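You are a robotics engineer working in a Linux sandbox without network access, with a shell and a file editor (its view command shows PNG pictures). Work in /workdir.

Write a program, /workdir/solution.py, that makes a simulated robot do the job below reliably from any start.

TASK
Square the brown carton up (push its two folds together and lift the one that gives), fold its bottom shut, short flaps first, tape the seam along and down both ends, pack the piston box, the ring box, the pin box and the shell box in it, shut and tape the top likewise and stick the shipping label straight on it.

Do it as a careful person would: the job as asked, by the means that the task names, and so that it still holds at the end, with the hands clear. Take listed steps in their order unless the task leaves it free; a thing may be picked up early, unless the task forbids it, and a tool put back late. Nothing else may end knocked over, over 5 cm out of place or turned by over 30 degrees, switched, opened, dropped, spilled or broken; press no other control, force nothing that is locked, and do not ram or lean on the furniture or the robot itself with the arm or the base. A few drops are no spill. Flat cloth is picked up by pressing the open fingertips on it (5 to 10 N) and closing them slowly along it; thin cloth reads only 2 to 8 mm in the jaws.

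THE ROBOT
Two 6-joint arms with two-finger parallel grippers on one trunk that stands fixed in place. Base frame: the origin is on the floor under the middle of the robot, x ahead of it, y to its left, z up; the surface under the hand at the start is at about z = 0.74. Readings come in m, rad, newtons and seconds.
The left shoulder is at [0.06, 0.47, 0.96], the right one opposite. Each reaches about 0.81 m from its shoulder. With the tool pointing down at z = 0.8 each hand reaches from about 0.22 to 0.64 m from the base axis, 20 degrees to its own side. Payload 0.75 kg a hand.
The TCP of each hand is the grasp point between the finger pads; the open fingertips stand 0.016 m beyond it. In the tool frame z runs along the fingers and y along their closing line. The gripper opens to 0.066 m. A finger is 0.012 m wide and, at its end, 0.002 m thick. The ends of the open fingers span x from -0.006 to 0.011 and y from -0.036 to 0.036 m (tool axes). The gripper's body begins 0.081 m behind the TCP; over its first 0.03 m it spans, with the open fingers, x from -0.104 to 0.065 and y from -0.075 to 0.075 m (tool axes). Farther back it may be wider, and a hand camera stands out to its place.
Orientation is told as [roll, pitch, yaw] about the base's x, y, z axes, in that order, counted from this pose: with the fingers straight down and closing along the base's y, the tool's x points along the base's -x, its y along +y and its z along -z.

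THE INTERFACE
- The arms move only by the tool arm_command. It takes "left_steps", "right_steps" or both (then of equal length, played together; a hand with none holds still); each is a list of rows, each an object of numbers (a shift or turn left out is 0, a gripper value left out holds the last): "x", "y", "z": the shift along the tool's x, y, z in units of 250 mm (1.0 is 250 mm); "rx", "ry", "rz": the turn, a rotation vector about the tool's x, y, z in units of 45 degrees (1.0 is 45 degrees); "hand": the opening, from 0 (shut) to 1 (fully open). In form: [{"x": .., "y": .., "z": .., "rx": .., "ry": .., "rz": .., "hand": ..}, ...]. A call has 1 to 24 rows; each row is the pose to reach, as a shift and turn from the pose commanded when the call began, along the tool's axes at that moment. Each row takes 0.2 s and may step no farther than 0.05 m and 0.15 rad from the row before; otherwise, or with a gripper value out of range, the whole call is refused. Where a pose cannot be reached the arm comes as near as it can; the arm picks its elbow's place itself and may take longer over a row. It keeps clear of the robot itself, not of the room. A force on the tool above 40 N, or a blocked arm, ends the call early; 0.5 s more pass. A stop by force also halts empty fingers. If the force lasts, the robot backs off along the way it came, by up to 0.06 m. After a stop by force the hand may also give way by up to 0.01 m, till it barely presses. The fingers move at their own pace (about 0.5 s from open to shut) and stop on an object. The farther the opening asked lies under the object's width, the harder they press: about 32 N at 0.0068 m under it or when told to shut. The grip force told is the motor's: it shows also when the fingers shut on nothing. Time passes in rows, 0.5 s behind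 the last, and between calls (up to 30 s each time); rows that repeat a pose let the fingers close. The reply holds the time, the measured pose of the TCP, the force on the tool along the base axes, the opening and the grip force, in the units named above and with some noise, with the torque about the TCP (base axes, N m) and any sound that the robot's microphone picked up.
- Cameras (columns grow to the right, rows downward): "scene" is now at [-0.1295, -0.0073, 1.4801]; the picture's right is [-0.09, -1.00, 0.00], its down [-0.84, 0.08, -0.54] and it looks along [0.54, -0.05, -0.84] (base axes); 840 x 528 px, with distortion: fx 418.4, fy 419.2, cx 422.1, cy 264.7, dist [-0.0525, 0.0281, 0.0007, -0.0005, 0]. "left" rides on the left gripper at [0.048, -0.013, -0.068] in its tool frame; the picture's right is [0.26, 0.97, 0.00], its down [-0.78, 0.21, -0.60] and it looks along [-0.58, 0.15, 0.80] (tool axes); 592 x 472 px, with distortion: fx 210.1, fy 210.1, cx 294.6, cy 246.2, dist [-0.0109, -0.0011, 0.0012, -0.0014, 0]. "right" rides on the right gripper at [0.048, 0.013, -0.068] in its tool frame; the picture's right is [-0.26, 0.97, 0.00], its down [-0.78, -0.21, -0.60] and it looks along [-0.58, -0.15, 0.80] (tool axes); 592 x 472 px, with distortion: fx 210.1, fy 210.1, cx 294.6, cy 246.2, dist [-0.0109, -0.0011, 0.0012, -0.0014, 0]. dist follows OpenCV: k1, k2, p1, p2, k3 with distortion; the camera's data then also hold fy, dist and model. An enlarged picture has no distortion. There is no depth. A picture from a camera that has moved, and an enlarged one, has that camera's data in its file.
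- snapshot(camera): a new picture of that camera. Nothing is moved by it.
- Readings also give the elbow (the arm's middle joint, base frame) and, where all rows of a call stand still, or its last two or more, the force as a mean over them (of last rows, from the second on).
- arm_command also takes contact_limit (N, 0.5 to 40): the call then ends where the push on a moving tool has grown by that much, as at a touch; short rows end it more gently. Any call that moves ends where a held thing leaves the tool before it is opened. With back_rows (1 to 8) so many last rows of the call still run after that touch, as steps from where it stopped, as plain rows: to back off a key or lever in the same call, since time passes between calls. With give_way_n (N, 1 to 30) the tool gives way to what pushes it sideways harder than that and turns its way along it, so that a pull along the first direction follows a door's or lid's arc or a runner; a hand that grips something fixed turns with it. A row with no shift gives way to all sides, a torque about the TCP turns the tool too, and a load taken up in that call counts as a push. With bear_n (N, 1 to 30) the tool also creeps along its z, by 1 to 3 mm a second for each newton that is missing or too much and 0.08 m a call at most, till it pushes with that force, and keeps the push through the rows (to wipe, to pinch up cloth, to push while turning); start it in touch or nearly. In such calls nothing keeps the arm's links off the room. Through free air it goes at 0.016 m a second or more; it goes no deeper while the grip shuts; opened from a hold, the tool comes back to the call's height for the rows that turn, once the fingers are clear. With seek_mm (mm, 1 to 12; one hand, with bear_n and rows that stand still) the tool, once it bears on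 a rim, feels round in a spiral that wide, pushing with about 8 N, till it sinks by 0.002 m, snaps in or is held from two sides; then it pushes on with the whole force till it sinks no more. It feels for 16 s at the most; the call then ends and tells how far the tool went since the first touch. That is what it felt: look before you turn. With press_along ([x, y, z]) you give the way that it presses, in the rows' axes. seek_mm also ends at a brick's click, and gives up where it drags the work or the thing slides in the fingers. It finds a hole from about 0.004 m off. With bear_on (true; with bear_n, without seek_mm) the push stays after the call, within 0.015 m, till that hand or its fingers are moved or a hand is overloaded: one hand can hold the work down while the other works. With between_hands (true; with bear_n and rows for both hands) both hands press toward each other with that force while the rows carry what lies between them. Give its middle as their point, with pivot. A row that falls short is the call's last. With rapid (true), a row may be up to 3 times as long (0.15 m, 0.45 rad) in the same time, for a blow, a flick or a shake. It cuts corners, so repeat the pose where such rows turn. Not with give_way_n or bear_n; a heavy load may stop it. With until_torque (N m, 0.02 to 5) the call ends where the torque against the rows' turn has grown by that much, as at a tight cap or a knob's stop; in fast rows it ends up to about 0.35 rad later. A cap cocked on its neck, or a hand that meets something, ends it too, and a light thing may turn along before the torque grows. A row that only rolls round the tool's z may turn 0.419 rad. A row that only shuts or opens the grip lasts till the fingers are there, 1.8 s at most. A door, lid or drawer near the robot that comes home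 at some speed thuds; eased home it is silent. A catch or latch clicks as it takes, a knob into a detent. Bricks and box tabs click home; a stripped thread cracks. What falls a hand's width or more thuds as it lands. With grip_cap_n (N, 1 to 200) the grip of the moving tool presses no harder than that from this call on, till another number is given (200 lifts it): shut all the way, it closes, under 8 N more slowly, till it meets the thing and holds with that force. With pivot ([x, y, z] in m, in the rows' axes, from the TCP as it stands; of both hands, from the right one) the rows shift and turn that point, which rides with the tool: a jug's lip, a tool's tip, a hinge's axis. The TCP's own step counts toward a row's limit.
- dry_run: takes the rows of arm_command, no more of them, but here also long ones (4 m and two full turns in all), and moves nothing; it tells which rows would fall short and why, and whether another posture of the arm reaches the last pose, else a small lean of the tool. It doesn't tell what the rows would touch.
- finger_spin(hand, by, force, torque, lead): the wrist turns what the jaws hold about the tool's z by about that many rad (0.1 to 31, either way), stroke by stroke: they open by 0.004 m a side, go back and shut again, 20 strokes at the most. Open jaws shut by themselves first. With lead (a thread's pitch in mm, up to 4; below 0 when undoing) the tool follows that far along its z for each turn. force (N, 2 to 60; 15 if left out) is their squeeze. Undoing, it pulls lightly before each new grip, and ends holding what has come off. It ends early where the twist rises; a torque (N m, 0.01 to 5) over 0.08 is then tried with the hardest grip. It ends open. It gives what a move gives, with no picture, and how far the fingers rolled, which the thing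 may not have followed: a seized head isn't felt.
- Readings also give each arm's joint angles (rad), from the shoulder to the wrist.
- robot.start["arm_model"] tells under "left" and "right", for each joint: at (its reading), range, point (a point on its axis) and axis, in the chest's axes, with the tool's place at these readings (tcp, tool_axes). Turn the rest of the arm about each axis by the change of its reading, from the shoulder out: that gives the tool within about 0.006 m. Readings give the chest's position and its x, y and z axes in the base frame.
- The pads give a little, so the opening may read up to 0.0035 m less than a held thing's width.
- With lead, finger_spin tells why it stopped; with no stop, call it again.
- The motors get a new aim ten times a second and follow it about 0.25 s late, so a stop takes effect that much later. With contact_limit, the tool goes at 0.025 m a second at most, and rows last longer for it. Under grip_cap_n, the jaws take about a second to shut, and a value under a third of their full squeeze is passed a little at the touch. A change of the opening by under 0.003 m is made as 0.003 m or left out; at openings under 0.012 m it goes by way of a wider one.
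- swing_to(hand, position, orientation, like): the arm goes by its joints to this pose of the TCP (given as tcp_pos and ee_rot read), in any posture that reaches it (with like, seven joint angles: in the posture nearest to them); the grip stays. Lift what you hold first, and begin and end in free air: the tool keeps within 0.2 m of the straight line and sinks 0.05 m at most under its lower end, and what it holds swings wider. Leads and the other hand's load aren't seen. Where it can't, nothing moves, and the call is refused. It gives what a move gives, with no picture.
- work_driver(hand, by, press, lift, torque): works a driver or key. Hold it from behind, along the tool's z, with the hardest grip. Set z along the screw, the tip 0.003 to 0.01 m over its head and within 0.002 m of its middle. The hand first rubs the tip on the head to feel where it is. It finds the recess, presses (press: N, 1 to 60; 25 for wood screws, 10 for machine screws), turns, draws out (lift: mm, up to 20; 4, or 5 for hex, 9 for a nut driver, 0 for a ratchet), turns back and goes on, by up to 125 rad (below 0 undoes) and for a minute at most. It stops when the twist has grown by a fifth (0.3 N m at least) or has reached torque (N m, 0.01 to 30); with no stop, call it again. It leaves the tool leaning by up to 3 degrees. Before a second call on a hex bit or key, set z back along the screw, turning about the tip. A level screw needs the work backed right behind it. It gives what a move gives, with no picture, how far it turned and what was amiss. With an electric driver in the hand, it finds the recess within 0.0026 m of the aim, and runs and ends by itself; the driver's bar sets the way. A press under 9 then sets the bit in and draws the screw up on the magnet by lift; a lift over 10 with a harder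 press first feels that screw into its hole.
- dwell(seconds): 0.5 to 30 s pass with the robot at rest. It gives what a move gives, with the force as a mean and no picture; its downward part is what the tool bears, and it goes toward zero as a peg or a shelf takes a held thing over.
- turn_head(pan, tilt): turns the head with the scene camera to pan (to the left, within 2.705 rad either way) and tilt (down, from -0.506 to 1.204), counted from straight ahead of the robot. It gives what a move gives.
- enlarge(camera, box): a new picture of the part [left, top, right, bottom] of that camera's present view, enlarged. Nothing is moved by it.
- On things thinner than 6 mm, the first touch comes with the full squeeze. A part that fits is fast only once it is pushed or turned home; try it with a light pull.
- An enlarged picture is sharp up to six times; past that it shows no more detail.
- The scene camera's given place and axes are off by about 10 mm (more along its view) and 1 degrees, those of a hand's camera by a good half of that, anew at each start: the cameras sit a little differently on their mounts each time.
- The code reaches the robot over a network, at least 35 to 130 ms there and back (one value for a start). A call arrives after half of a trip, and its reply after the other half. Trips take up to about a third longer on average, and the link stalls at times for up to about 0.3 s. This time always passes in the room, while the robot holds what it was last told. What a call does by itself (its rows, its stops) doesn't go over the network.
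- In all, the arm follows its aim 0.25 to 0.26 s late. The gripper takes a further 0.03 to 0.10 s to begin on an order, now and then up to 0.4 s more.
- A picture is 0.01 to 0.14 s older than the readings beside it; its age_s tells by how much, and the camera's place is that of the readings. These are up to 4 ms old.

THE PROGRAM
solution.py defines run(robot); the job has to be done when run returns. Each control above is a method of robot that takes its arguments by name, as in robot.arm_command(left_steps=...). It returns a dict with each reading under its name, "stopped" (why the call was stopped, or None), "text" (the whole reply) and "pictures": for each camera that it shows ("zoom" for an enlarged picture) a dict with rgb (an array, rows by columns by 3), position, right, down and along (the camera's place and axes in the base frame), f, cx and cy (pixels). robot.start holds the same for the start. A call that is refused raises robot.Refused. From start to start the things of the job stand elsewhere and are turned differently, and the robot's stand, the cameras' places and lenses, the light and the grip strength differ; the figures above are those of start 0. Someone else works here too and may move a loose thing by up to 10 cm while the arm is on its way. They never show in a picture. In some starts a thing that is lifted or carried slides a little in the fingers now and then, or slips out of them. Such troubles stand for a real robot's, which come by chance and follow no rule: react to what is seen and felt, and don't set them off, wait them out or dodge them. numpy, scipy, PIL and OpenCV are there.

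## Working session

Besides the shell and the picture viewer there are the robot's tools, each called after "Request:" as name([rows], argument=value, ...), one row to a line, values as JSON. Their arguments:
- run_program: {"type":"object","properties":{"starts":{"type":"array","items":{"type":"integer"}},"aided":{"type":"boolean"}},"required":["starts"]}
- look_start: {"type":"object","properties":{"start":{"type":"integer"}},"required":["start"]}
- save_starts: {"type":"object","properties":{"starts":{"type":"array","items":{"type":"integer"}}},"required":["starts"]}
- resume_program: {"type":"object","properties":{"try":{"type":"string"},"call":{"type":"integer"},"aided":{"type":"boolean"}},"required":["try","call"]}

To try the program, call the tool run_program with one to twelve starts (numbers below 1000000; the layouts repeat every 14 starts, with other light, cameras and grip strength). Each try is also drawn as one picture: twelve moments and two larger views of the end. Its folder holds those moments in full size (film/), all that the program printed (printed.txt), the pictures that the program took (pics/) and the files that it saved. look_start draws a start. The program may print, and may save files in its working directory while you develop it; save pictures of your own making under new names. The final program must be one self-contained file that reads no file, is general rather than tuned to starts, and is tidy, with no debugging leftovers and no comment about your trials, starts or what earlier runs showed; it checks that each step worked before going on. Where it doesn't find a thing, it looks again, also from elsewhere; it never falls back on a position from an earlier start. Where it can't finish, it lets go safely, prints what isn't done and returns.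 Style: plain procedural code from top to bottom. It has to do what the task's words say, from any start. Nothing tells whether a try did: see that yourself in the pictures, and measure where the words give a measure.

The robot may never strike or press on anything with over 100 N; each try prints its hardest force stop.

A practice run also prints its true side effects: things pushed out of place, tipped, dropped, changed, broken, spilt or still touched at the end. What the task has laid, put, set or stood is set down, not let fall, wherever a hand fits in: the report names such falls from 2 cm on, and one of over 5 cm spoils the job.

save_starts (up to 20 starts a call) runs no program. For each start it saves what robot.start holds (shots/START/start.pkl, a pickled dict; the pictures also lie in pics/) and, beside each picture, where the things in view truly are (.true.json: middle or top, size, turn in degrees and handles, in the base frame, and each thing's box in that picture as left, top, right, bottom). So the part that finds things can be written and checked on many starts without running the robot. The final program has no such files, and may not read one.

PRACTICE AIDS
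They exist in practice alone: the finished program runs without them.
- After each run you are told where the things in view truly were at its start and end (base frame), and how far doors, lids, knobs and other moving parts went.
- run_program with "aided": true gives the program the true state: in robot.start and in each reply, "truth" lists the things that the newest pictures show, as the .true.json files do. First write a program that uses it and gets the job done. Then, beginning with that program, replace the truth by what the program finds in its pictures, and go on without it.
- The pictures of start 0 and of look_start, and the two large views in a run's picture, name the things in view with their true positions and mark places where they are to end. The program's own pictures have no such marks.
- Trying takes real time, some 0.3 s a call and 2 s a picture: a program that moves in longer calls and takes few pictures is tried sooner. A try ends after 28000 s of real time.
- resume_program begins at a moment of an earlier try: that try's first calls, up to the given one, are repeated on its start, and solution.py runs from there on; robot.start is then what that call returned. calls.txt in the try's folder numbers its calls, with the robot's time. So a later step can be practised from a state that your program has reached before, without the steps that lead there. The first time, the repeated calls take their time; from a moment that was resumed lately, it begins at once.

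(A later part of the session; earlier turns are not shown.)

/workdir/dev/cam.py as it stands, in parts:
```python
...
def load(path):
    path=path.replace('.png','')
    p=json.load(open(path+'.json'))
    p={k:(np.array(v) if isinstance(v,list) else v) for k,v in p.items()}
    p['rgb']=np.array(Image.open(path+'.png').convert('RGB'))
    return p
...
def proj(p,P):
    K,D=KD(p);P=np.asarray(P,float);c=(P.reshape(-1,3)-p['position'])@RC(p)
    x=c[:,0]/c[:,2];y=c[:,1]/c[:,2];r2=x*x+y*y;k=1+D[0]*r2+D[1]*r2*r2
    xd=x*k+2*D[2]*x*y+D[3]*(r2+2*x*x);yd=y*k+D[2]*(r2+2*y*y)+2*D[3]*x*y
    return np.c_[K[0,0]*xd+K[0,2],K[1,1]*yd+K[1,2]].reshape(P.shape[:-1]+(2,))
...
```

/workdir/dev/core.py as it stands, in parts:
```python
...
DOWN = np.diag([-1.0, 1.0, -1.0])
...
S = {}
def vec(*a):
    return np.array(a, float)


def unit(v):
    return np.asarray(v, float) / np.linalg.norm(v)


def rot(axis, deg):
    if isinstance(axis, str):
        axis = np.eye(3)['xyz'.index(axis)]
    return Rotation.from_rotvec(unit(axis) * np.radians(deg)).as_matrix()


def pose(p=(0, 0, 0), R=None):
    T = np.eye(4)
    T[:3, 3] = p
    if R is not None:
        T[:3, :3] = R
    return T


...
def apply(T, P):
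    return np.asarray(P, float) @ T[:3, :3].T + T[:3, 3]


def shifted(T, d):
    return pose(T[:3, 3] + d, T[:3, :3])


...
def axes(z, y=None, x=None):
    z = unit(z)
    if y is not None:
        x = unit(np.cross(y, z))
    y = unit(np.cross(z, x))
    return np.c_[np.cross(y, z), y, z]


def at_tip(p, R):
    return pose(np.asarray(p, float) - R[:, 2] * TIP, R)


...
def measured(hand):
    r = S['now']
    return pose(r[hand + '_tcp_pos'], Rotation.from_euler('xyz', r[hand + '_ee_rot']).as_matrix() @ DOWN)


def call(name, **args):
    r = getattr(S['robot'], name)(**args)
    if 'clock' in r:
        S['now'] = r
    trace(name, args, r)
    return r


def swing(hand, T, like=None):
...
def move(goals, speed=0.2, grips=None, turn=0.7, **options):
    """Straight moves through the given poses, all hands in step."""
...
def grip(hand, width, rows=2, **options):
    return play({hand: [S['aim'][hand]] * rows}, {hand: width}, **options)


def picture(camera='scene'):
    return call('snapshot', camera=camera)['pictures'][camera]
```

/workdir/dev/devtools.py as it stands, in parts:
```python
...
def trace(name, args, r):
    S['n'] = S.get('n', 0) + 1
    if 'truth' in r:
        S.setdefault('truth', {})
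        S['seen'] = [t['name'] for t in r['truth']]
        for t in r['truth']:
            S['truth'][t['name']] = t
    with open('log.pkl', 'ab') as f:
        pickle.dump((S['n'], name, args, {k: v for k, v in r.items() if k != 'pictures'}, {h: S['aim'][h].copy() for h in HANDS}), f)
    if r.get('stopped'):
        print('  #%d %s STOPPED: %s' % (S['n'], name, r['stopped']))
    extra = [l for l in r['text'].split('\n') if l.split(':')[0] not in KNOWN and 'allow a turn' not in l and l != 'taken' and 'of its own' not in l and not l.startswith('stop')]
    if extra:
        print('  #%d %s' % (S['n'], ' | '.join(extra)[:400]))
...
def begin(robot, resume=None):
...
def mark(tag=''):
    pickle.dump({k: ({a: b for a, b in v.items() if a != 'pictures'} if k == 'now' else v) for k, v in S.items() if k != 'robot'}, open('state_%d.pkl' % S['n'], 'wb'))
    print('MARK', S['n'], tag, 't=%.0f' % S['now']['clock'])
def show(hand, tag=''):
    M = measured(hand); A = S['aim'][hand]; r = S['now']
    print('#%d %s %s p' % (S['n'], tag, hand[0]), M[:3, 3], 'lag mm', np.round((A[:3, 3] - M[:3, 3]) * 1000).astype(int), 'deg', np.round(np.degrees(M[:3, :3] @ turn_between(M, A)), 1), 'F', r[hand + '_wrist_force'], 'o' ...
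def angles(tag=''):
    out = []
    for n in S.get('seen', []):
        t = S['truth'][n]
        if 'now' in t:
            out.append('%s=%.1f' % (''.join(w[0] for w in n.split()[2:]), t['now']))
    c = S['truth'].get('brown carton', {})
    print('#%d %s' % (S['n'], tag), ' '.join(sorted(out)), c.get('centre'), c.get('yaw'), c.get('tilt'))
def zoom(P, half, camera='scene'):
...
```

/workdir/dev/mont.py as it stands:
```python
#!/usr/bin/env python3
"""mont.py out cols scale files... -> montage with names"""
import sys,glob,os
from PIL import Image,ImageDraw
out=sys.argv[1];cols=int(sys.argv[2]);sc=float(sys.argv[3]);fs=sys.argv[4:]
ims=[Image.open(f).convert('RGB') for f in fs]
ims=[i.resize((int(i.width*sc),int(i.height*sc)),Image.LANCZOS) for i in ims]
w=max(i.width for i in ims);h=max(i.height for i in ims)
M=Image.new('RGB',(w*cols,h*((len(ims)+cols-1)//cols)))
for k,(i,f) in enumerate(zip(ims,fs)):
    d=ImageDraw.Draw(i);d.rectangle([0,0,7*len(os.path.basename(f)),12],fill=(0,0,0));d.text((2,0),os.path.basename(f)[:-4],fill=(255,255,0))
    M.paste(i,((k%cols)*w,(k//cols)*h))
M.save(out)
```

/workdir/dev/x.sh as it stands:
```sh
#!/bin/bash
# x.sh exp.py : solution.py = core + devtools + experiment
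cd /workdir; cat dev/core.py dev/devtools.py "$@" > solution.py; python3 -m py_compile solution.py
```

View /workdir/m1.png

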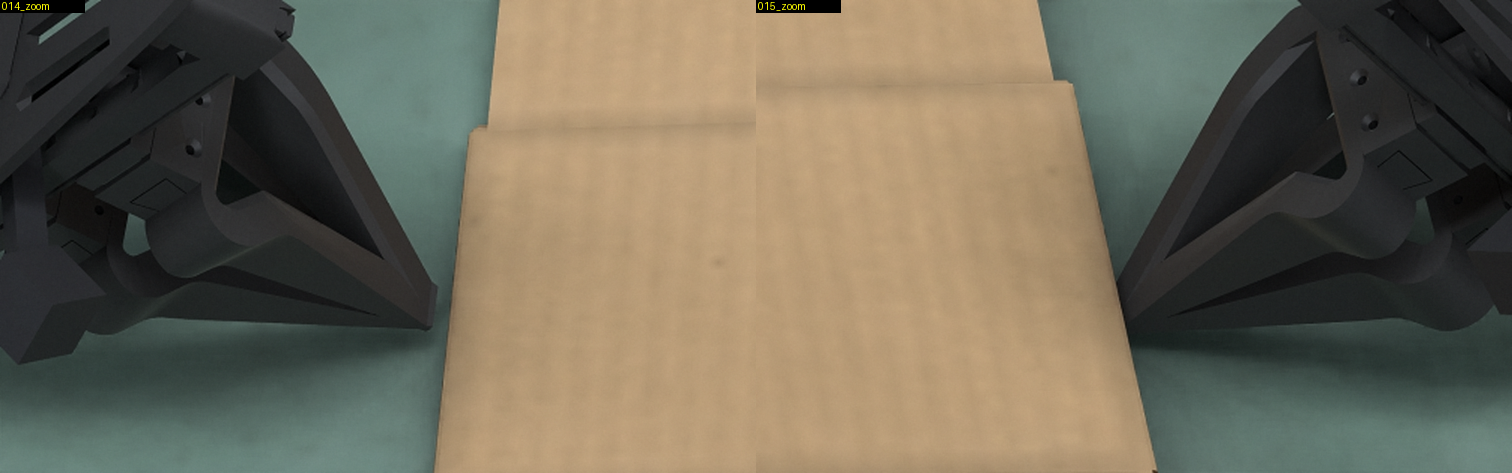

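```bash
cd /workdir; sed -i "s/and not l.startswith('stop')/and not l.startswith('stop') and 'mean force' not in l/" dev/devtools.py; sed -i "s/% (S\['n'\], name, r\['stopped'\]))/% (S['n'], name, r['stopped'][11:90]))/" dev/devtools.py; cat > dev/e1.py <<'EOF'

def run(robot):
    begin(robot)
    call('turn_head', pan=0.0, tilt=0.85)
    RL = rot('x', -45) @ DOWN
    RR = rot('x', 45) @ rot('z', 90) @ DOWN
    x = 0.415
    swing('left', at_tip((x, 0.16, 0.86), RL)); grip('left', 0)
    swing('right', at_tip((x, -0.24, 0.86), RR))
    move({'left': at_tip((x, 0.15, 0.76), RL), 'right': at_tip((x, -0.23, 0.76), RR)})
    zl, zr = 0.734, 0.745
    move({'left': at_tip((x, 0.15, zl), RL), 'right': at_tip((x, -0.23, zr), RR)}, 0.04); show('left'); show('right')
    move({'left': at_tip((x, 0.135, zl), RL), 'right': at_tip((x, -0.218, zr), RR)}, 0.04); show('left'); show('right')
    zoom((x, 0.15, 0.75), 0.08); zoom((x, -0.23, 0.75), 0.08); zoom((x, -0.04, 0.8), 0.3); angles()
    mark()
    for d, h in ((0.01, 0), (0.018, 0.01), (0.018, 0.02), (0.02, 0.03), (0.022, 0.04)):
        move({'left': at_tip((x, 0.135 - d, zl), RL), 'right': at_tip((x, -0.218 + d, zr + h), RR)}, 0.03); show('left'); show('right')
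        angles((h, d))
        if S['truth']['brown carton left wall']['now'] > 8: break
    zoom((x, -0.04, 0.8), 0.3)
EOF
dev/x.sh dev/e1.py
```

```text
(no output)
```

Request:
run_program(starts=[6], aided=true)

```text
start 6: the program ran to its end; ended at 18 s after 17 calls; force stops 1, the hardest at 42 N; side effects: pk carton is still touched; pk carton back is still touched; picture: runs/006_start6/film.png
truly, at the start (base frame, m): brown carton middle [0.415, 0.035, 0.742], turned -90.0 degrees; piston box middle [0.56, 0.275, 0.766], turned -33.0 degrees; brown carton inside top [0.37, 0.035, 0.818], turned -90.0 degrees; ring box middle [0.335, 0.339, 0.75], turned -177.0 degrees; pin box middle [0.611, 0.187, 0.752], turned -18.0 degrees; shell box middle [0.448, 0.37, 0.754], turned -120.0 degrees; shipping label middle [0.615, -0.31, 0.815], turned -90.0 degrees; brown carton back bottom flap middle [0.326, -0.115, 0.751], turned to 0.0 degrees (shut 90.0, open 0.0); brown carton back wall middle [0.415, -0.115, 0.751], turned to 178.0 degrees (shut 90.0, open 0.0); brown carton front bottom flap middle [0.326, 0.035, 0.742], turned to 0.0 degrees (shut 90.0, open 0.0); brown carton left bottom flap middle [0.33, 0.065, 0.748], turned to 0.0 degrees (shut 90.0, open 0.0); brown carton left wall middle [0.415, 0.065, 0.748], turned to 2.0 degrees (shut 90.0, open 0.0); brown carton back top flap middle [0.504, -0.115, 0.751], turned to 0.0 degrees (shut 90.0, open 0.0); brown carton front top flap middle [0.504, 0.035, 0.742], turned to 0.0 degrees (shut 90.0, open 0.0); brown carton left top flap middle [0.5, 0.065, 0.748], turned to 0.0 degrees (shut 90.0, open 0.0); label feeder middle [0.641, -0.31, 0.777], turned -90.0 degrees
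truly, at the end (base frame, m): brown carton middle [0.43, 0.034, 0.742], turned -92.0 degrees; piston box middle [0.56, 0.275, 0.766], turned -33.0 degrees; brown carton inside top [0.385, 0.036, 0.818], turned -92.0 degrees; ring box middle [0.335, 0.339, 0.75], turned -177.0 degrees; pin box middle [0.611, 0.187, 0.752], turned -18.0 degrees; shell box middle [0.448, 0.37, 0.754], turned -120.0 degrees; shipping label middle [0.615, -0.31, 0.815], turned -90.0 degrees; brown carton left wall middle [0.431, 0.065, 0.757], turned to 8.4 degrees (shut 90.0, open 0.0); brown carton right wall middle [0.423, -0.145, 0.753], turned to 8.4 degrees (shut 90.0, open 0.0); brown carton back wall middle [0.424, -0.114, 0.768], turned to 171.6 degrees (shut 90.0, open 0.0); brown carton left bottom flap middle [0.346, 0.069, 0.756], turned to 0.0 degrees (shut 90.0, open 0.0); brown carton right bottom flap middle [0.338, -0.142, 0.753], turned to 0.0 degrees (shut 90.0, open 0.0); brown carton left top flap middle [0.516, 0.062, 0.757], turned to 0.0 degrees (shut 90.0, open 0.0); brown carton right top flap middle [0.508, -0.148, 0.753], turned to -0.0 degrees (shut 90.0, open 0.0); brown carton front bottom flap middle [0.341, 0.038, 0.742], turned to 0.3 degrees (shut 90.0, open 0.0); brown carton back bottom flap middle [0.335, -0.111, 0.767], turned to 0.0 degrees (shut 90.0, open 0.0)
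truly, parts that move: brown carton back bottom flap turns from 90 (shut) to 0 (open) degrees: 0 at the start, 0 to 0 on the way, 0 at the end; brown carton back wall turns from 90 (shut) to 0 (open) degrees: 178 at the start, 171.6 to 178 on the way, 171.6 at the end; brown carton front bottom flap turns from 90 (shut) to 0 (open) degrees: 0 at the start, 0 to 0.3 on the way, 0.3 at the end; brown carton left bottom flap turns from 90 (shut) to 0 (open) degrees: 0 at the start, 0 to 0 on the way, 0 at the end; brown carton left wall turns from 90 (shut) to 0 (open) degrees: 2 at the start, 2 to 8.4 on the way, 8.4 at the end; brown carton back top flap turns from 90 (shut) to 0 (open) degrees: 0 at the start, 0 to 0 on the way, 0 at the end; brown carton front top flap turns from 90 (shut) to 0 (open) degrees: 0 at the start, 0 to 0.1 on the way, 0.1 at the end; brown carton left top flap turns from 90 (shut) to 0 (open) degrees: 0 at the start, 0 to 0 on the way, 0 at the end
#6  l p [0.408 0.162 0.751] lag mm [ 7 -1 -6] deg [ 0.1 -0.5  0.5] F [-16.2, 16.3, 26.0] o 0.0 22.0
#6  r p [ 0.411 -0.242  0.757] lag mm [ 4  1 -1] deg [ 0.3 -0.4 -0.5] F [-9.9, -4.2, 10.5] o 0.065 0.1
  #7 arm_command STOPPED: row 2 (left hand): the force on the tool passed its limit at 42 N (the readings
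#7  l p [0.409 0.161 0.751] lag mm [0 0 0] deg [0. 0. 0.] F [-12.6, 13.0, 19.3] o 0.0 21.8
#7  r p [ 0.412 -0.241  0.758] lag mm [0 0 0] deg [0. 0. 0.] F [0.7, 0.5, 1.0] o 0.066 0.1
#11  bbf=0.0 btf=0.0 bw=178.0 fbf=0.0 ftf=0.0 lbf=0.0 ltf=0.0 lw=2.0 rbf=-0.0 [0.415, 0.035, 0.742] -90.0 0
MARK 11  t=11
#12  l p [0.42  0.149 0.751] lag mm [ -5 -13  -6] deg [ 0.1  0.1 -0.9] F [-9.1, 21.7, 14.6] o 0.0 22.2
#12  r p [ 0.414 -0.233  0.759] lag mm [ 1 13 -2] deg [ 0.6 -0.3  0.1] F [-8.2, -17.5, 8.7] o 0.066 0.2
#12 (0, 0.01) bbf=0.0 btf=0.0 bw=178.0 fbf=0.1 ftf=0.0 lbf=0.0 ltf=0.0 lw=2.0 rbf=-0.0 [0.423, 0.036, 0.742] -91.0 0
#13  l p [0.425 0.149 0.751] lag mm [-10 -20  -6] deg [-0.2  0.1 -2. ] F [-11.8, 30.3, 18.4] o 0.0 21.7
#13  r p [ 0.415 -0.232  0.758] lag mm [ 0 21  8] deg [ 1.1 -0.9  0.6] F [-6.6, -24.5, 9.2] o 0.066 0.1
#13 (0.01, 0.018) bbf=0.0 btf=0.0 bw=178.0 fbf=0.1 ftf=0.1 lbf=0.0 ltf=0.0 lw=2.0 rbf=0.0 [0.427, 0.036, 0.742] -92.0 0
#14  l p [0.426 0.148 0.751] lag mm [-11 -20  -6] deg [-0.3  0.1 -2.1] F [-9.8, 27.4, 15.6] o 0.0 21.8
#14  r p [ 0.414 -0.232  0.76 ] lag mm [ 1 21 17] deg [ 1.6 -2.2  1.5] F [1.3, -16.7, -3.8] o 0.066 0.0
#14 (0.02, 0.018) bbf=0.0 btf=0.0 bw=178.0 fbf=0.1 ftf=0.1 lbf=0.0 ltf=0.0 lw=2.0 rbf=0.0 [0.427, 0.036, 0.742] -92.0 0
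#15  l p [0.426 0.148 0.751] lag mm [-11 -22  -6] deg [-0.3  0.1 -2.1] F [-9.4, 29.2, 17.0] o 0.0 22.0
#15  r p [ 0.416 -0.232  0.768] lag mm [-1 22 18] deg [ 2.  -2.3  1.8] F [-1.4, -18.8, -3.4] o 0.066 0.1
#15 (0.03, 0.02) bbf=0.0 btf=0.0 bw=174.9 fbf=0.1 ftf=0.1 lbf=0.0 ltf=0.0 lw=5.1 rbf=0.0 [0.428, 0.035, 0.742] -92.0 0
#16  l p [0.428 0.147 0.751] lag mm [-13 -23  -6] deg [-0.3  0.2 -2.2] F [-13.0, 31.4, 19.4] o 0.0 21.9
#16  r p [ 0.418 -0.231  0.777] lag mm [-3 24 20] deg [ 2.  -2.   1.9] F [0.9, -23.4, -1.6] o 0.066 0.0
#16 (0.04, 0.022) bbf=0.0 btf=0.0 bw=171.7 fbf=0.3 ftf=0.1 lbf=0.0 ltf=0.0 lw=8.3 rbf=0.0 [0.43, 0.034, 0.742] -92.0 0
```

```bash
cd /workdir; cat > dev/e1.py <<'EOF'

def run(robot):
    begin(robot, ('006_start6', 11))
    RL = rot('x', -45) @ DOWN
    RR = rot('x', 45) @ rot('z', 90) @ DOWN
    x = 0.415
    zl, zr = 0.734, 0.745
    for d, h in ((0.01, 0), (0.018, 0.01), (0.018, 0.02), (0.02, 0.03), (0.022, 0.04)):
        move({'left': at_tip((x, 0.135 - d, zl), RL), 'right': at_tip((x, -0.218 + d, zr + h), RR)}, 0.03)
    for a, r, yl in ((30, 0.135, 0.125), (45, 0.14, 0.135), (60, 0.14, 0.14), (75, 0.14, 0.14), (90, 0.14, 0.14), (105, 0.14, 0.14)):
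        move({'left': at_tip((x+0.008, yl, 0.739), RL), 'right': at_tip((x, -0.07 - r * np.cos(np.radians(a)), 0.745 + r * np.sin(np.radians(a))), RR)}, 0.05); show('left'); show('right')
        zoom((x, -0.0, 0.82), 0.3); angles(a)
    mark()
    move({'right': shifted(S['aim']['right'], (0, -0.12, 0.0))}, 0.05)
    zoom((x, -0.0, 0.82), 0.3); angles()
    call('dwell', seconds=10); angles()
EOF
dev/x.sh dev/e1.py
```

```text
(no output)
```

Request:
resume_program(try="006_start6", call=11, aided=true)

```text
start 6: the program ran to its end; ended at 40 s after 20 calls; force stops 1, the hardest at 42 N; side effects: pk carton is still touched; picture: runs/007_start6/film.png
truly, at the start (base frame, m): brown carton middle [0.415, 0.035, 0.742], turned -90.0 degrees; piston box middle [0.56, 0.275, 0.766], turned -33.0 degrees; brown carton inside top [0.37, 0.035, 0.818], turned -90.0 degrees; ring box middle [0.335, 0.339, 0.75], turned -177.0 degrees; pin box middle [0.611, 0.187, 0.752], turned -18.0 degrees; shell box middle [0.448, 0.37, 0.754], turned -120.0 degrees; shipping label middle [0.615, -0.31, 0.815], turned -90.0 degrees; brown carton back bottom flap middle [0.326, -0.115, 0.751], turned to 0.0 degrees (shut 90.0, open 0.0); brown carton back wall middle [0.415, -0.115, 0.751], turned to 178.0 degrees (shut 90.0, open 0.0); brown carton front bottom flap middle [0.326, 0.035, 0.742], turned to 0.0 degrees (shut 90.0, open 0.0); brown carton left bottom flap middle [0.33, 0.065, 0.748], turned to 0.0 degrees (shut 90.0, open 0.0); brown carton left wall middle [0.415, 0.065, 0.748], turned to 2.0 degrees (shut 90.0, open 0.0); brown carton back top flap middle [0.504, -0.115, 0.751], turned to 0.0 degrees (shut 90.0, open 0.0);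 brown carton front top flap middle [0.504, 0.035, 0.742], turned to 0.0 degrees (shut 90.0, open 0.0); brown carton left top flap middle [0.5, 0.065, 0.748], turned to 0.0 degrees (shut 90.0, open 0.0); label feeder middle [0.641, -0.31, 0.777], turned -90.0 degrees
truly, at the end (base frame, m): brown carton middle [0.423, 0.04, 0.742], turned -92.0 degrees; piston box middle [0.56, 0.275, 0.766], turned -33.0 degrees; brown carton inside top [0.378, 0.042, 0.818], turned -92.0 degrees; ring box middle [0.335, 0.339, 0.75], turned -177.0 degrees; pin box middle [0.611, 0.187, 0.752], turned -18.0 degrees; shell box middle [0.448, 0.37, 0.754], turned -120.0 degrees; shipping label middle [0.615, -0.31, 0.815], turned -90.0 degrees; brown carton left wall middle [0.425, 0.1, 0.803], turned to 51.2 degrees (shut 90.0, open 0.0); brown carton right wall middle [0.419, -0.113, 0.801], turned to 51.2 degrees (shut 90.0, open 0.0); brown carton left top flap middle [0.509, 0.098, 0.803], turned to 0.0 degrees (shut 90.0, open 0.0); brown carton back wall middle [0.42, -0.053, 0.862], turned to 128.8 degrees (shut 90.0, open 0.0); brown carton left bottom flap middle [0.34, 0.102, 0.803], turned to 0.0 degrees (shut 90.0, open 0.0); brown carton right bottom flap middle [0.334, -0.11, 0.801], turned to 0.0 degrees (shut 90.0, open 0.0); brown carton right top flap middle [0.504, -0.115, 0.801], turned to -0.0 degrees (shut 90.0, open 0.0); brown carton back bottom flap middle [0.331, -0.051, 0.862], turned to 0.0 degrees (shut 90.0, open 0.0); brown carton front top flap middle [0.512, 0.038, 0.743], turned to 1.2 degrees (shut 90.0, open 0.0)
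truly, parts that move: brown carton back bottom flap turns from 90 (shut) to 0 (open) degrees: 0 at the start, 0 to 0 on the way, 0 at the end; brown carton back wall turns from 90 (shut) to 0 (open) degrees: 178 at the start, 70.2 to 178 on the way, 128.8 at the end; brown carton front bottom flap turns from 90 (shut) to 0 (open) degrees: 0 at the start, 0 to 0.3 on the way, 0.3 at the end; brown carton left bottom flap turns from 90 (shut) to 0 (open) degrees: 0 at the start, 0 to 0 on the way, 0 at the end; brown carton left wall turns from 90 (shut) to 0 (open) degrees: 2 at the start, 2 to 109.8 on the way, 51.2 at the end; brown carton back top flap turns from 90 (shut) to 0 (open) degrees: 0 at the start, 0 to 0 on the way, 0 at the end; brown carton front top flap turns from 90 (shut) to 0 (open) degrees: 0 at the start, 0 to 1.2 on the way, 1.2 at the end; brown carton left top flap turns from 90 (shut) to 0 (open) degrees: 0 at the start, 0 to 0 on the way, 0 at the end
#17  l p [0.43  0.15  0.752] lag mm [ -7 -13  -1] deg [-0.7  0.3 -1.7] F [-5.0, 15.8, 6.4] o 0.0 22.1
#17  r p [ 0.419 -0.22   0.811] lag mm [-4 21 13] deg [ 1.5 -1.7  2.4] F [0.0, -16.2, 1.6] o 0.066 0.1
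#18 30 bbf=0.0 btf=0.0 bw=158.2 fbf=0.3 ftf=0.1 lbf=0.0 ltf=0.0 lw=21.8 rbf=0.0 [0.432, 0.037, 0.742] -93.0 0
#19  l p [0.431 0.153 0.752] lag mm [-8 -7 -1] deg [-0.4  0.4 -1.3] F [1.6, 5.1, 1.3] o 0.0 22.2
#19  r p [ 0.42  -0.196  0.846] lag mm [-5 16  9] deg [ 0.8 -1.5  2.2] F [-0.1, -10.7, 1.8] o 0.066 0.2
#20 45 bbf=0.0 bw=142.4 fbf=0.3 lbf=0.0 ltf=0.0 lw=37.6 rbf=0.0 rtf=-0.0 rw=37.6 [0.433, 0.04, 0.742] -93.0 0
#21  l p [0.43  0.156 0.752] lag mm [-8 -4 -1] deg [-0.   0.3 -1.3] F [4.5, 4.4, 3.2] o 0.0 22.1
#21  r p [ 0.422 -0.165  0.875] lag mm [-7 14  2] deg [ 0.2 -1.1  2.2] F [0.3, -10.6, 7.6] o 0.066 0.1
#22 60 bbf=0.0 bw=126.7 fbf=0.3 lbf=0.0 ltf=0.0 lw=53.3 rbf=0.0 rtf=-0.0 rw=53.3 [0.432, 0.042, 0.742] -92.0 0
#23  l p [0.43  0.156 0.752] lag mm [-7 -5 -1] deg [-0.   0.3 -1.2] F [3.3, 2.7, 3.3] o 0.0 21.2
#23  r p [ 0.421 -0.128  0.897] lag mm [-6 10 -5] deg [-0.2  0.5  1. ] F [-1.6, -6.8, 6.7] o 0.066 0.0
#24 75 bbf=0.0 bw=109.5 fbf=0.3 lbf=0.0 ltf=0.0 lw=70.5 rbf=0.0 rtf=-0.0 rw=70.5 [0.431, 0.042, 0.742] -93.0 0
#25  l p [0.43  0.156 0.752] lag mm [-7 -5 -1] deg [ 0.   0.2 -1.3] F [4.4, 1.9, 0.7] o 0.0 22.3
#25  r p [ 0.419 -0.087  0.906] lag mm [ -4   6 -10] deg [-0.5  0.9  0.5] F [-2.6, -5.6, 5.3] o 0.066 0.0
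#26 90 bbf=0.0 bw=92.7 fbf=0.3 lbf=0.0 ltf=0.0 lw=87.3 rbf=0.0 rtf=-0.0 rw=87.3 [0.429, 0.041, 0.743] -94.0 1
#27  l p [0.43  0.157 0.751] lag mm [-7 -6 -1] deg [ 0.1  0.1 -1.2] F [1.9, 4.6, 2.4] o 0.0 21.8
#27  r p [ 0.422 -0.056  0.902] lag mm [ -7  11 -11] deg [-0.3  0.8  1.1] F [-2.9, -8.1, 5.2] o 0.066 0.1
#28 105 bbf=0.0 btf=0.0 bw=70.2 lbf=0.0 ltf=0.0 lw=109.8 rbf=0.0 rtf=-0.0 rw=109.8 [0.427, 0.018, 0.746] -94.0 2
MARK 28  t=26
#30  bbf=0.0 bw=125.6 ftf=1.2 lbf=0.0 ltf=0.0 lw=54.4 rbf=0.0 rtf=-0.0 rw=54.4 [0.424, 0.041, 0.742] -92.0 0
#31  bbf=0.0 bw=128.8 ftf=1.2 lbf=0.0 ltf=0.0 lw=51.2 rbf=0.0 rtf=-0.0 rw=51.2 [0.423, 0.04, 0.742] -92.0 0
```

```bash
cd /workdir/runs/007_start6/pics; ../../../dev/mont.py /workdir/m1.png 3 0.7 $(ls *zoom.png | tail -6)
```

```text
(no output)
```

View /workdir/m1.png

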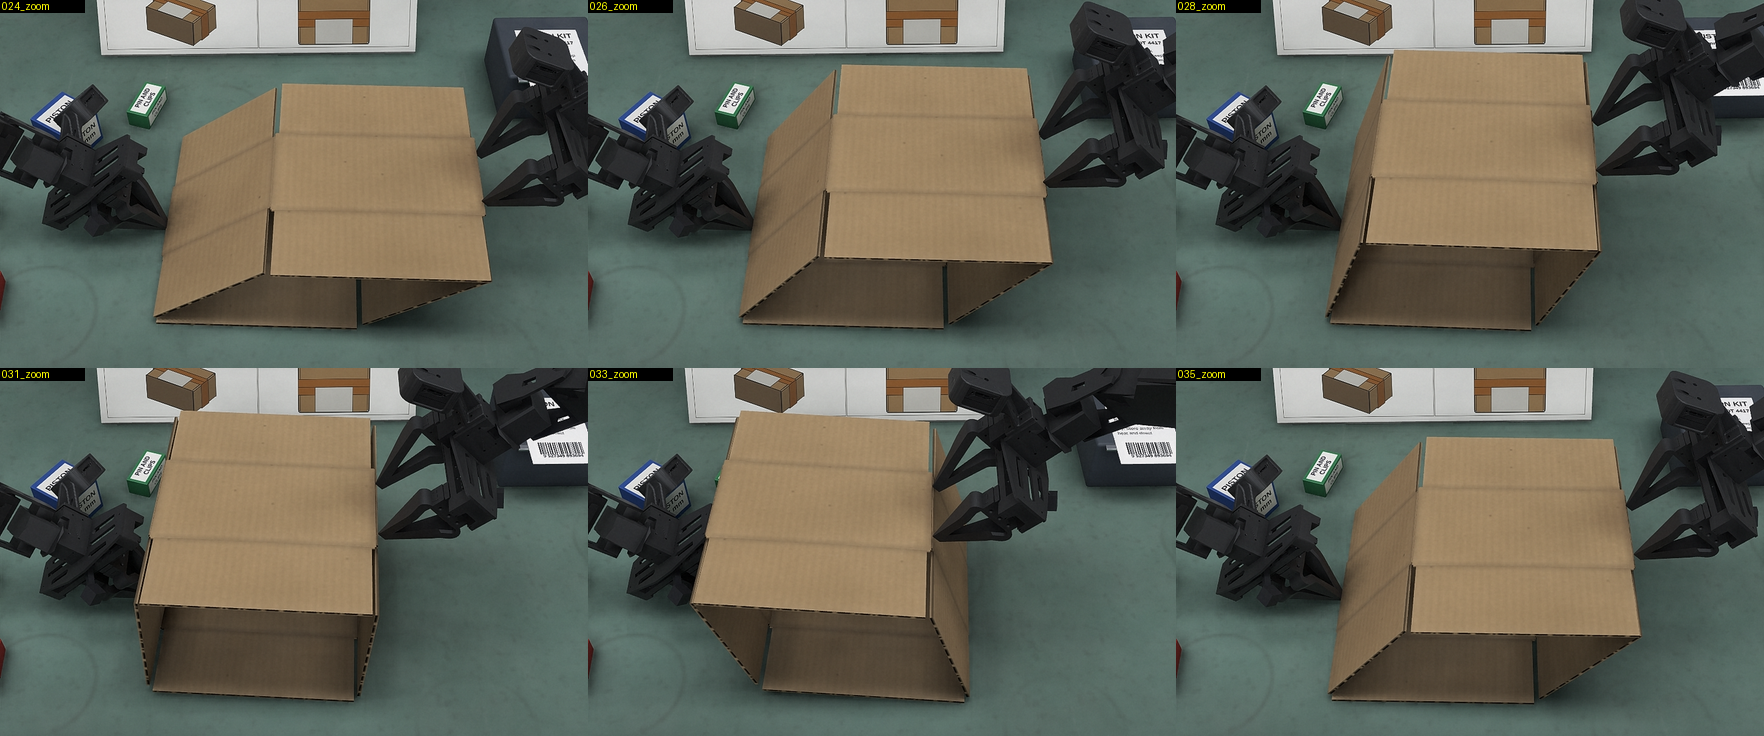

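```bash
cd /workdir; cat > dev/e1.py <<'EOF'

def arc(a, r, x=0.415, y0=-0.075):
    return at_tip((x, y0 - r * np.cos(np.radians(a)), 0.745 + r * np.sin(np.radians(a))), rot('x', 45) @ rot('z', 90) @ DOWN)
def run(robot):
    begin(robot, ('007_start6', 28))
    x = 0.415
    L = S['aim']['left']
    move({'left': shifted(L, (0, 0.04, 0.0)), 'right': arc(115, 0.125)}, 0.05); angles(); show('right')
    move({'left': shifted(L, (-0.05, 0.15, 0.1))}, 0.1); angles(); show('right')
    move({'right': [arc(125, 0.125), arc(135, 0.13)]}, 0.05); show('right')
    zoom((x, -0.0, 0.82), 0.3); angles()
    mark()
    move({'right': [arc(120, 0.14), arc(100, 0.14), arc(80, 0.15), arc(60, 0.17), arc(50, 0.2)]}, 0.1); show('right')
    zoom((x, -0.0, 0.82), 0.3); angles()
    call('dwell', seconds=10); angles()
EOF
dev/x.sh dev/e1.py
```

```text
(no output)
```

Request:
resume_program(try="007_start6", call=28, aided=true)

```text
start 6: the program ran to its end; ended at 46 s after 7 calls; force stops 0; side effects: none; picture: runs/008_start6/film.png
truly, at the start (base frame, m): brown carton middle [0.415, 0.035, 0.742], turned -90.0 degrees; piston box middle [0.56, 0.275, 0.766], turned -33.0 degrees; brown carton inside top [0.37, 0.035, 0.818], turned -90.0 degrees; ring box middle [0.335, 0.339, 0.75], turned -177.0 degrees; pin box middle [0.611, 0.187, 0.752], turned -18.0 degrees; shell box middle [0.448, 0.37, 0.754], turned -120.0 degrees; shipping label middle [0.615, -0.31, 0.815], turned -90.0 degrees; brown carton back bottom flap middle [0.326, -0.115, 0.751], turned to 0.0 degrees (shut 90.0, open 0.0); brown carton back wall middle [0.415, -0.115, 0.751], turned to 178.0 degrees (shut 90.0, open 0.0); brown carton front bottom flap middle [0.326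, 0.035, 0.742], turned to 0.0 degrees (shut 90.0, open 0.0); brown carton left bottom flap middle [0.33, 0.065, 0.748], turned to 0.0 degrees (shut 90.0, open 0.0); brown carton left wall middle [0.415, 0.065, 0.748], turned to 2.0 degrees (shut 90.0, open 0.0); brown carton back top flap middle [0.504, -0.115, 0.751], turned to 0.0 degrees (shut 90.0, open 0.0); brown carton front top flap middle [0.504, 0.035, 0.742], turned to 0.0 degrees (shut 90.0, open 0.0); brown carton left top flap middle [0.5, 0.065, 0.748], turned to 0.0 degrees (shut 90.0, open 0.0); label feeder middle [0.641, -0.31, 0.777], turned -90.0 degrees
truly, at the end (base frame, m): brown carton middle [0.421, 0.029, 0.742], turned -91.0 degrees; piston box middle [0.56, 0.275, 0.766], turned -33.0 degrees; brown carton inside top [0.377, 0.029, 0.818], turned -91.0 degrees; ring box middle [0.335, 0.339, 0.75], turned -177.0 degrees; pin box middle [0.611, 0.187, 0.752], turned -18.0 degrees; shell box middle [0.448, 0.37, 0.754], turned -120.0 degrees; shipping label middle [0.615, -0.31, 0.815], turned -90.0 degrees; brown carton right wall middle [0.419, -0.092, 0.817], turned to 78.9 degrees (shut 90.0, open 0.0); brown carton right bottom flap middle [0.334, -0.091, 0.817], turned to 0.0 degrees (shut 90.0, open 0.0); brown carton right top flap middle [0.504, -0.094, 0.817], turned to -0.0 degrees (shut 90.0, open 0.0); brown carton left bottom flap middle [0.338, 0.123, 0.818], turned to 0.0 degrees (shut 90.0, open 0.0); brown carton left wall middle [0.423, 0.121, 0.818], turned to 78.9 degrees (shut 90.0, open 0.0); brown carton back wall middle [0.421, 0.0, 0.893], turned to 101.1 degrees (shut 90.0, open 0.0); brown carton left top flap middle [0.508, 0.12, 0.818], turned to 0.0 degrees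 (shut 90.0, open 0.0); brown carton back bottom flap middle [0.332, 0.002, 0.893], turned to 0.0 degrees (shut 90.0, open 0.0); brown carton back top flap middle [0.51, -0.001, 0.893], turned to 0.0 degrees (shut 90.0, open 0.0)
truly, parts that move: brown carton back bottom flap turns from 90 (shut) to 0 (open) degrees: 0 at the start, 0 to 0 on the way, 0 at the end; brown carton back wall turns from 90 (shut) to 0 (open) degrees: 178 at the start, 45 to 178 on the way, 101.1 at the end; brown carton front bottom flap turns from 90 (shut) to 0 (open) degrees: 0 at the start, 0 to 0.3 on the way, 0.3 at the end; brown carton left bottom flap turns from 90 (shut) to 0 (open) degrees: 0 at the start, 0 to 0 on the way, 0 at the end; brown carton left wall turns from 90 (shut) to 0 (open) degrees: 2 at the start, 2 to 135 on the way, 78.9 at the end; brown carton back top flap turns from 90 (shut) to 0 (open) degrees: 0 at the start, 0 to 0 on the way, 0 at the end; brown carton front top flap turns from 90 (shut) to 0 (open) degrees: 0 at the start, 0 to 1.1 on the way, 1.1 at the end; brown carton left top flap turns from 90 (shut) to 0 (open) degrees: 0 at the start, 0 to 0 on the way, 0 at the end
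#29  bbf=0.0 btf=0.0 bw=61.5 lbf=0.0 ltf=0.0 lw=118.5 rbf=0.0 rtf=-0.0 rw=118.5 [0.421, 0.018, 0.742] -92.0 0
#29  r p [ 0.414 -0.039  0.875] lag mm [ 1  6 -5] deg [ 0.2  0.3 -0. ] F [-3.4, -5.1, 3.9] o 0.066 0.1
#30  bbf=0.0 btf=0.0 bw=61.1 fbf=0.3 lbf=0.0 lw=118.9 rbf=0.0 rtf=-0.0 rw=118.9 [0.421, 0.019, 0.742] -92.0 0
#30  r p [ 0.414 -0.039  0.873] lag mm [ 1  5 -3] deg [ 0.3  0.2 -0.1] F [-3.8, -5.2, 1.2] o 0.066 0.1
#31  r p [ 0.414 -0.001  0.851] lag mm [ 1  6 -3] deg [ 0.3  0.  -0.2] F [-4.4, -5.3, 1.6] o 0.066 0.1
#32  bbf=0.0 bw=45.0 fbf=0.3 ftf=1.1 lbf=0.0 lw=135.0 rbf=0.0 rtf=-0.0 rw=135.0 [0.42, 0.027, 0.742] -92.0 0
MARK 32  t=31
#33  r p [ 0.415 -0.214  0.901] lag mm [ 0 -1  8] deg [ 0.4 -1.1 -0.1] F [5.9, 1.1, -2.3] o 0.066 0.0
#34  bbf=0.0 btf=0.0 bw=101.1 lbf=0.0 ltf=0.0 lw=78.9 rbf=0.0 rtf=-0.0 rw=78.9 [0.421, 0.029, 0.742] -91.0 0
#35  bbf=0.0 btf=0.0 bw=101.1 lbf=0.0 ltf=0.0 lw=78.9 rbf=0.0 rtf=-0.0 rw=78.9 [0.421, 0.029, 0.742] -91.0 0
```

```bash
cd /workdir
cat > dev/e1.py <<'EOF'

def run(robot):
    begin(robot)
    call('turn_head', pan=0.0, tilt=0.75)
    swing('left', pose((0.3, 0.5, 1.1), DOWN))
    p = picture(); C = p['position']
    P = vec(0.40, -0.2, 1.0); v = unit(P - C)
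    side = unit(np.cross(vec(0, 0, 1), v))
    for R, op in ((axes(side, y=v), 0.066), (axes(side, x=v), 0.066), (axes(side, x=v), 0.0), (axes(side, x=-v), 0.066)):
        T = pose(P + side * 0.06, R)
        swing('right', T); grip('right', op); zoom(P, 0.2); print(S['n'], repr(measured('right').tolist()))
    for P in ((0.3, -0.2, 1.05), (0.35, -0.05, 0.95), (0.3, -0.6, 1.0)):
        swing('right', pose(P, rot('y', 50) @ DOWN)); picture('right')
    swing('right', pose((0.3, -0.5, 1.1), DOWN))
    call('turn_head', pan=0.0, tilt=1.1); picture()
EOF
dev/x.sh dev/e1.py
```

```text
(no output)
```

Request:
run_program(starts=[6])

```text
start 6: the program crashed; ended at 20 s after 19 calls; force stops 0; side effects: none; picture: runs/009_start6/film.png
truly, at the start (base frame, m): brown carton middle [0.415, 0.035, 0.742], turned -90.0 degrees; piston box middle [0.56, 0.275, 0.766], turned -33.0 degrees; brown carton inside top [0.37, 0.035, 0.818], turned -90.0 degrees; ring box middle [0.335, 0.339, 0.75], turned -177.0 degrees; pin box middle [0.611, 0.187, 0.752], turned -18.0 degrees; shell box middle [0.448, 0.37, 0.754], turned -120.0 degrees; shipping label middle [0.615, -0.31, 0.815], turned -90.0 degrees; brown carton back bottom flap middle [0.326, -0.115, 0.751], turned to 0.0 degrees (shut 90.0, open 0.0); brown carton back wall middle [0.415, -0.115, 0.751], turned to 178.0 degrees (shut 90.0, open 0.0); brown carton front bottom flap middle [0.326, 0.035, 0.742], turned to 0.0 degrees (shut 90.0, open 0.0); brown carton left bottom flap middle [0.33, 0.065, 0.748], turned to 0.0 degrees (shut 90.0, open 0.0); brown carton left wall middle [0.415, 0.065, 0.748], turned to 2.0 degrees (shut 90.0, open 0.0); brown carton back top flap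 middle [0.504, -0.115, 0.751], turned to 0.0 degrees (shut 90.0, open 0.0); brown carton front top flap middle [0.504, 0.035, 0.742], turned to 0.0 degrees (shut 90.0, open 0.0); brown carton left top flap middle [0.5, 0.065, 0.748], turned to 0.0 degrees (shut 90.0, open 0.0); label feeder middle [0.641, -0.31, 0.777], turned -90.0 degrees
truly, at the end (base frame, m): brown carton middle [0.415, 0.035, 0.742], turned -90.0 degrees; piston box middle [0.56, 0.275, 0.766], turned -33.0 degrees; brown carton inside top [0.37, 0.035, 0.818], turned -90.0 degrees; ring box middle [0.335, 0.339, 0.75], turned -177.0 degrees; pin box middle [0.611, 0.187, 0.752], turned -18.0 degrees; shell box middle [0.448, 0.37, 0.754], turned -120.0 degrees; shipping label middle [0.615, -0.31, 0.815], turned -90.0 degrees; brown carton back bottom flap middle [0.326, -0.115, 0.751], turned to 0.0 degrees (shut 90.0, open 0.0); brown carton back wall middle [0.415, -0.115, 0.751], turned to 178.0 degrees (shut 90.0, open 0.0); brown carton back top flap middle [0.504, -0.115, 0.751], turned to 0.0 degrees (shut 90.0, open 0.0); brown carton front bottom flap middle [0.326, 0.035, 0.742], turned to 0.0 degrees (shut 90.0, open 0.0); red tape gun middle [0.429, -0.436, 0.769], turned 10.0 degrees; brown carton left bottom flap middle [0.33, 0.065, 0.748], turned to 0.0 degrees (shut 90.0, open 0.0); brown carton left wall middle [0.415, 0.065, 0.748], turned to 2.0 degrees (shut 90.0, open 0.0); brown carton front top flap middle [0.504, 0.035, 0.742], turned to 0.0 degrees (shut 90.0, open 0.0); brown carton left top flap middle [0.5, 0.065, 0.748], turned to 0.0 degrees (shut 90.0, open 0.0)
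truly, parts that move: brown carton back bottom flap turns from 90 (shut) to 0 (open) degrees: 0 at the start, 0 to 0 on the way, 0 at the end; brown carton back wall turns from 90 (shut) to 0 (open) degrees: 178 at the start, 178 to 178 on the way, 178 at the end; brown carton front bottom flap turns from 90 (shut) to 0 (open) degrees: 0 at the start, 0 to 0 on the way, 0 at the end; brown carton left bottom flap turns from 90 (shut) to 0 (open) degrees: 0 at the start, 0 to 0 on the way, 0 at the end; brown carton left wall turns from 90 (shut) to 0 (open) degrees: 2 at the start, 2 to 2 on the way, 2 at the end; brown carton back top flap turns from 90 (shut) to 0 (open) degrees: 0 at the start, 0 to 0 on the way, 0 at the end; brown carton front top flap turns from 90 (shut) to 0 (open) degrees: 0 at the start, 0 to 0 on the way, 0 at the end; brown carton left top flap turns from 90 (shut) to 0 (open) degrees: 0 at the start, 0 to 0 on the way, 0 at the end
7 [[0.6498914763188747, 0.6706473745790755, 0.35759357933031555, 0.422], [-0.23032402838390173, -0.2745895014871613, 0.9335691980898062, -0.1425], [0.7242871743701425, -0.6890810581079887, -0.023987171565014946, 0.9823], [0.0, 0.0, 0.0, 1.0]]
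10 [[0.6710396365687394, -0.648403563426428, 0.35955336890314976, 0.422], [-0.27944356157669287, 0.22800179866338108, 0.932698491314099, -0.1431], [-0.6867438401959114, -0.7263525306228191, -0.02819395699080604, 0.9831], [0.0, 0.0, 0.0, 1.0]]
13 [[0.6670981188935953, -0.6510163099427468, 0.36215723651082365, 0.4221], [-0.28172430137064775, 0.22957530391936307, 0.9316257820861085, -0.1434], [-0.6896459365397927, -0.7235143011847536, -0.030257861710484918, 0.9831], [0.0, 0.0, 0.0, 1.0]]
16 [[-0.6683849411090028, 0.6502662830088028, 0.3611306296627729, 0.4219], [0.2786575904454564, -0.2312465452310009, 0.9321346375958032, -0.1434], [0.6896459365397926, 0.7236565459530112, -0.026639927055273238, 0.9842], [0.0, 0.0, 0.0, 1.0]]
Traceback (most recent call last):
  File "solution.py", line 237, in run
    swing('right', pose(P, rot('y', 50) @ DOWN)); picture('right')
    ~~~~~^^^^^^^^^^^^^^^^^^^^^^^^^^^^^^^^^^^^^^^
  File "solution.py", line 123, in swing
    r = call('swing_to', hand=hand, position=T[:3, 3].tolist(),
  File "solution.py", line 112, in call
    r = getattr(S['robot'], name)(**args)
Refused: it found no way there; nothing moved
```

```bash
cd /workdir; ls runs/009_start6/pics/*.png; cat > /tmp/g.py <<'EOF'
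import sys,pickle;sys.path.insert(0,'dev')
from cam import *
import core,glob
def log(run):
    f=open(f'runs/{run}/log.pkl','rb');L={}
    while True:
        try: e=pickle.load(f);L[e[0]]=e
        except EOFError: return L
L=log('009_start6')
ims=[]
for f,n,ax in zip(sorted(glob.glob('runs/009_start6/pics/*zoom.png')),(6,9,12,15),(0,1,1,1)):
    p=load(f);core.S['now']=L[n][3];T=core.measured('right')
    res=0.0005
    A,Z=np.meshgrid(np.arange(-0.12,0.12,res),np.arange(-0.24,0.04,res))
    P=np.zeros(A.shape+(3,));P[...,ax]=A;P[...,2]=Z
    uv=proj(p,core.apply(T,P)).astype(np.float32)
    im=cv2.remap(p['rgb'],uv[...,0],uv[...,1],cv2.INTER_CUBIC)
    im=(255*(im/255.)**0.5).astype(np.uint8)
    for a in range(-12,12,2):
        c=int((a/100+0.12)/res);im[::4,c]=(255,0,0);cv2.putText(im,str(a),(c,10),0,0.4,(255,255,0))
    for z in range(-24,4,2):
        r=int((z/100+0.24)/res);im[r,::4]=(255,0,0);cv2.putText(im,str(z),(0,r),0,0.4,(255,255,0))
    ims.append(im)
Image.fromarray(np.hstack(ims)).save('m1.png')
EOF
python3 /tmp/g.py
```

```text
runs/009_start6/pics/000_left.png
runs/009_start6/pics/000_right.png
runs/009_start6/pics/000_scene.png
runs/009_start6/pics/003_scene.png
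runs/009_start6/pics/006_scene.png
runs/009_start6/pics/007_zoom.png
runs/009_start6/pics/010_zoom.png
runs/009_start6/pics/014_zoom.png
runs/009_start6/pics/017_zoom.png
runs/009_start6/pics/020_right.pngTraceback (most recent call last):
  File "/tmp/g.py", line 12, in <module>
    p=load(f);core.S['now']=L[n][3];T=core.measured('right')
                                      ~~~~~~~~~~~~~^^^^^^^^^
  File "/workdir/dev/core.py", line 108, in measured
    return pose(r[hand + '_tcp_pos'], Rotation.from_euler('xyz', r[hand + '_ee_rot']).as_matrix() @ DOWN)
                ~^^^^^^^^^^^^^^^^^^^
KeyError: 'right_tcp_pos'
```

View /workdir/m1.png

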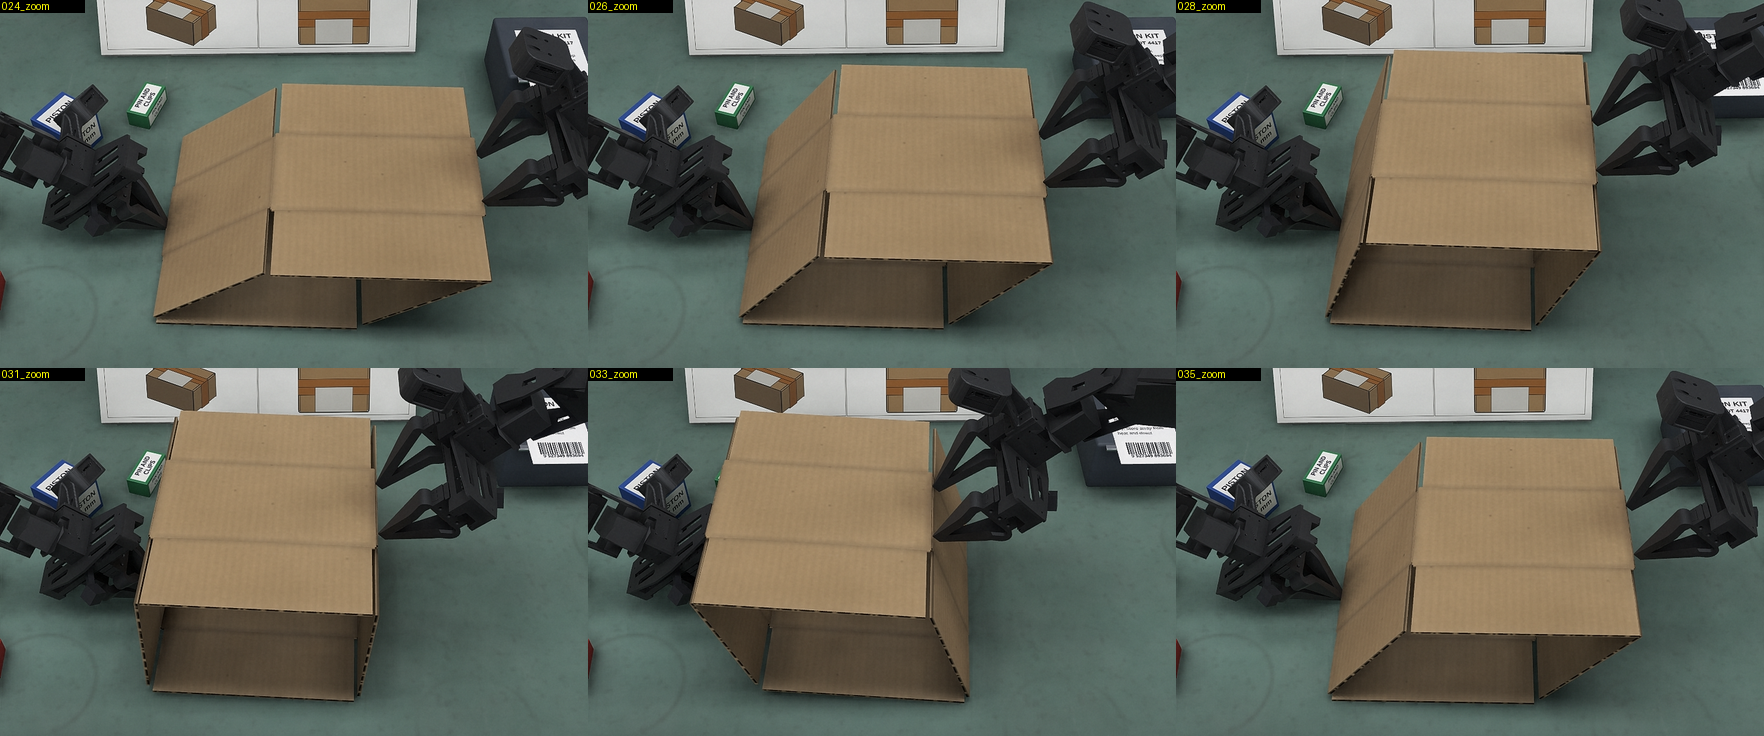

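```bash
cd /workdir; cat >> dev/cam.py <<'EOF'
import pickle
def log(run):
    f=open(f'/workdir/runs/{run}/log.pkl','rb');L={}
    while True:
        try: e=pickle.load(f);L[e[0]]=e
        except EOFError: return L
def reading(L,n):
    while 'clock' not in L[n][3]: n-=1
    return L[n][3]
EOF
sed -i "s/L\[n\]\[3\];T/reading(L,n);T/" /tmp/g.py; python3 /tmp/g.py && echo ok
```

```text
ok
```

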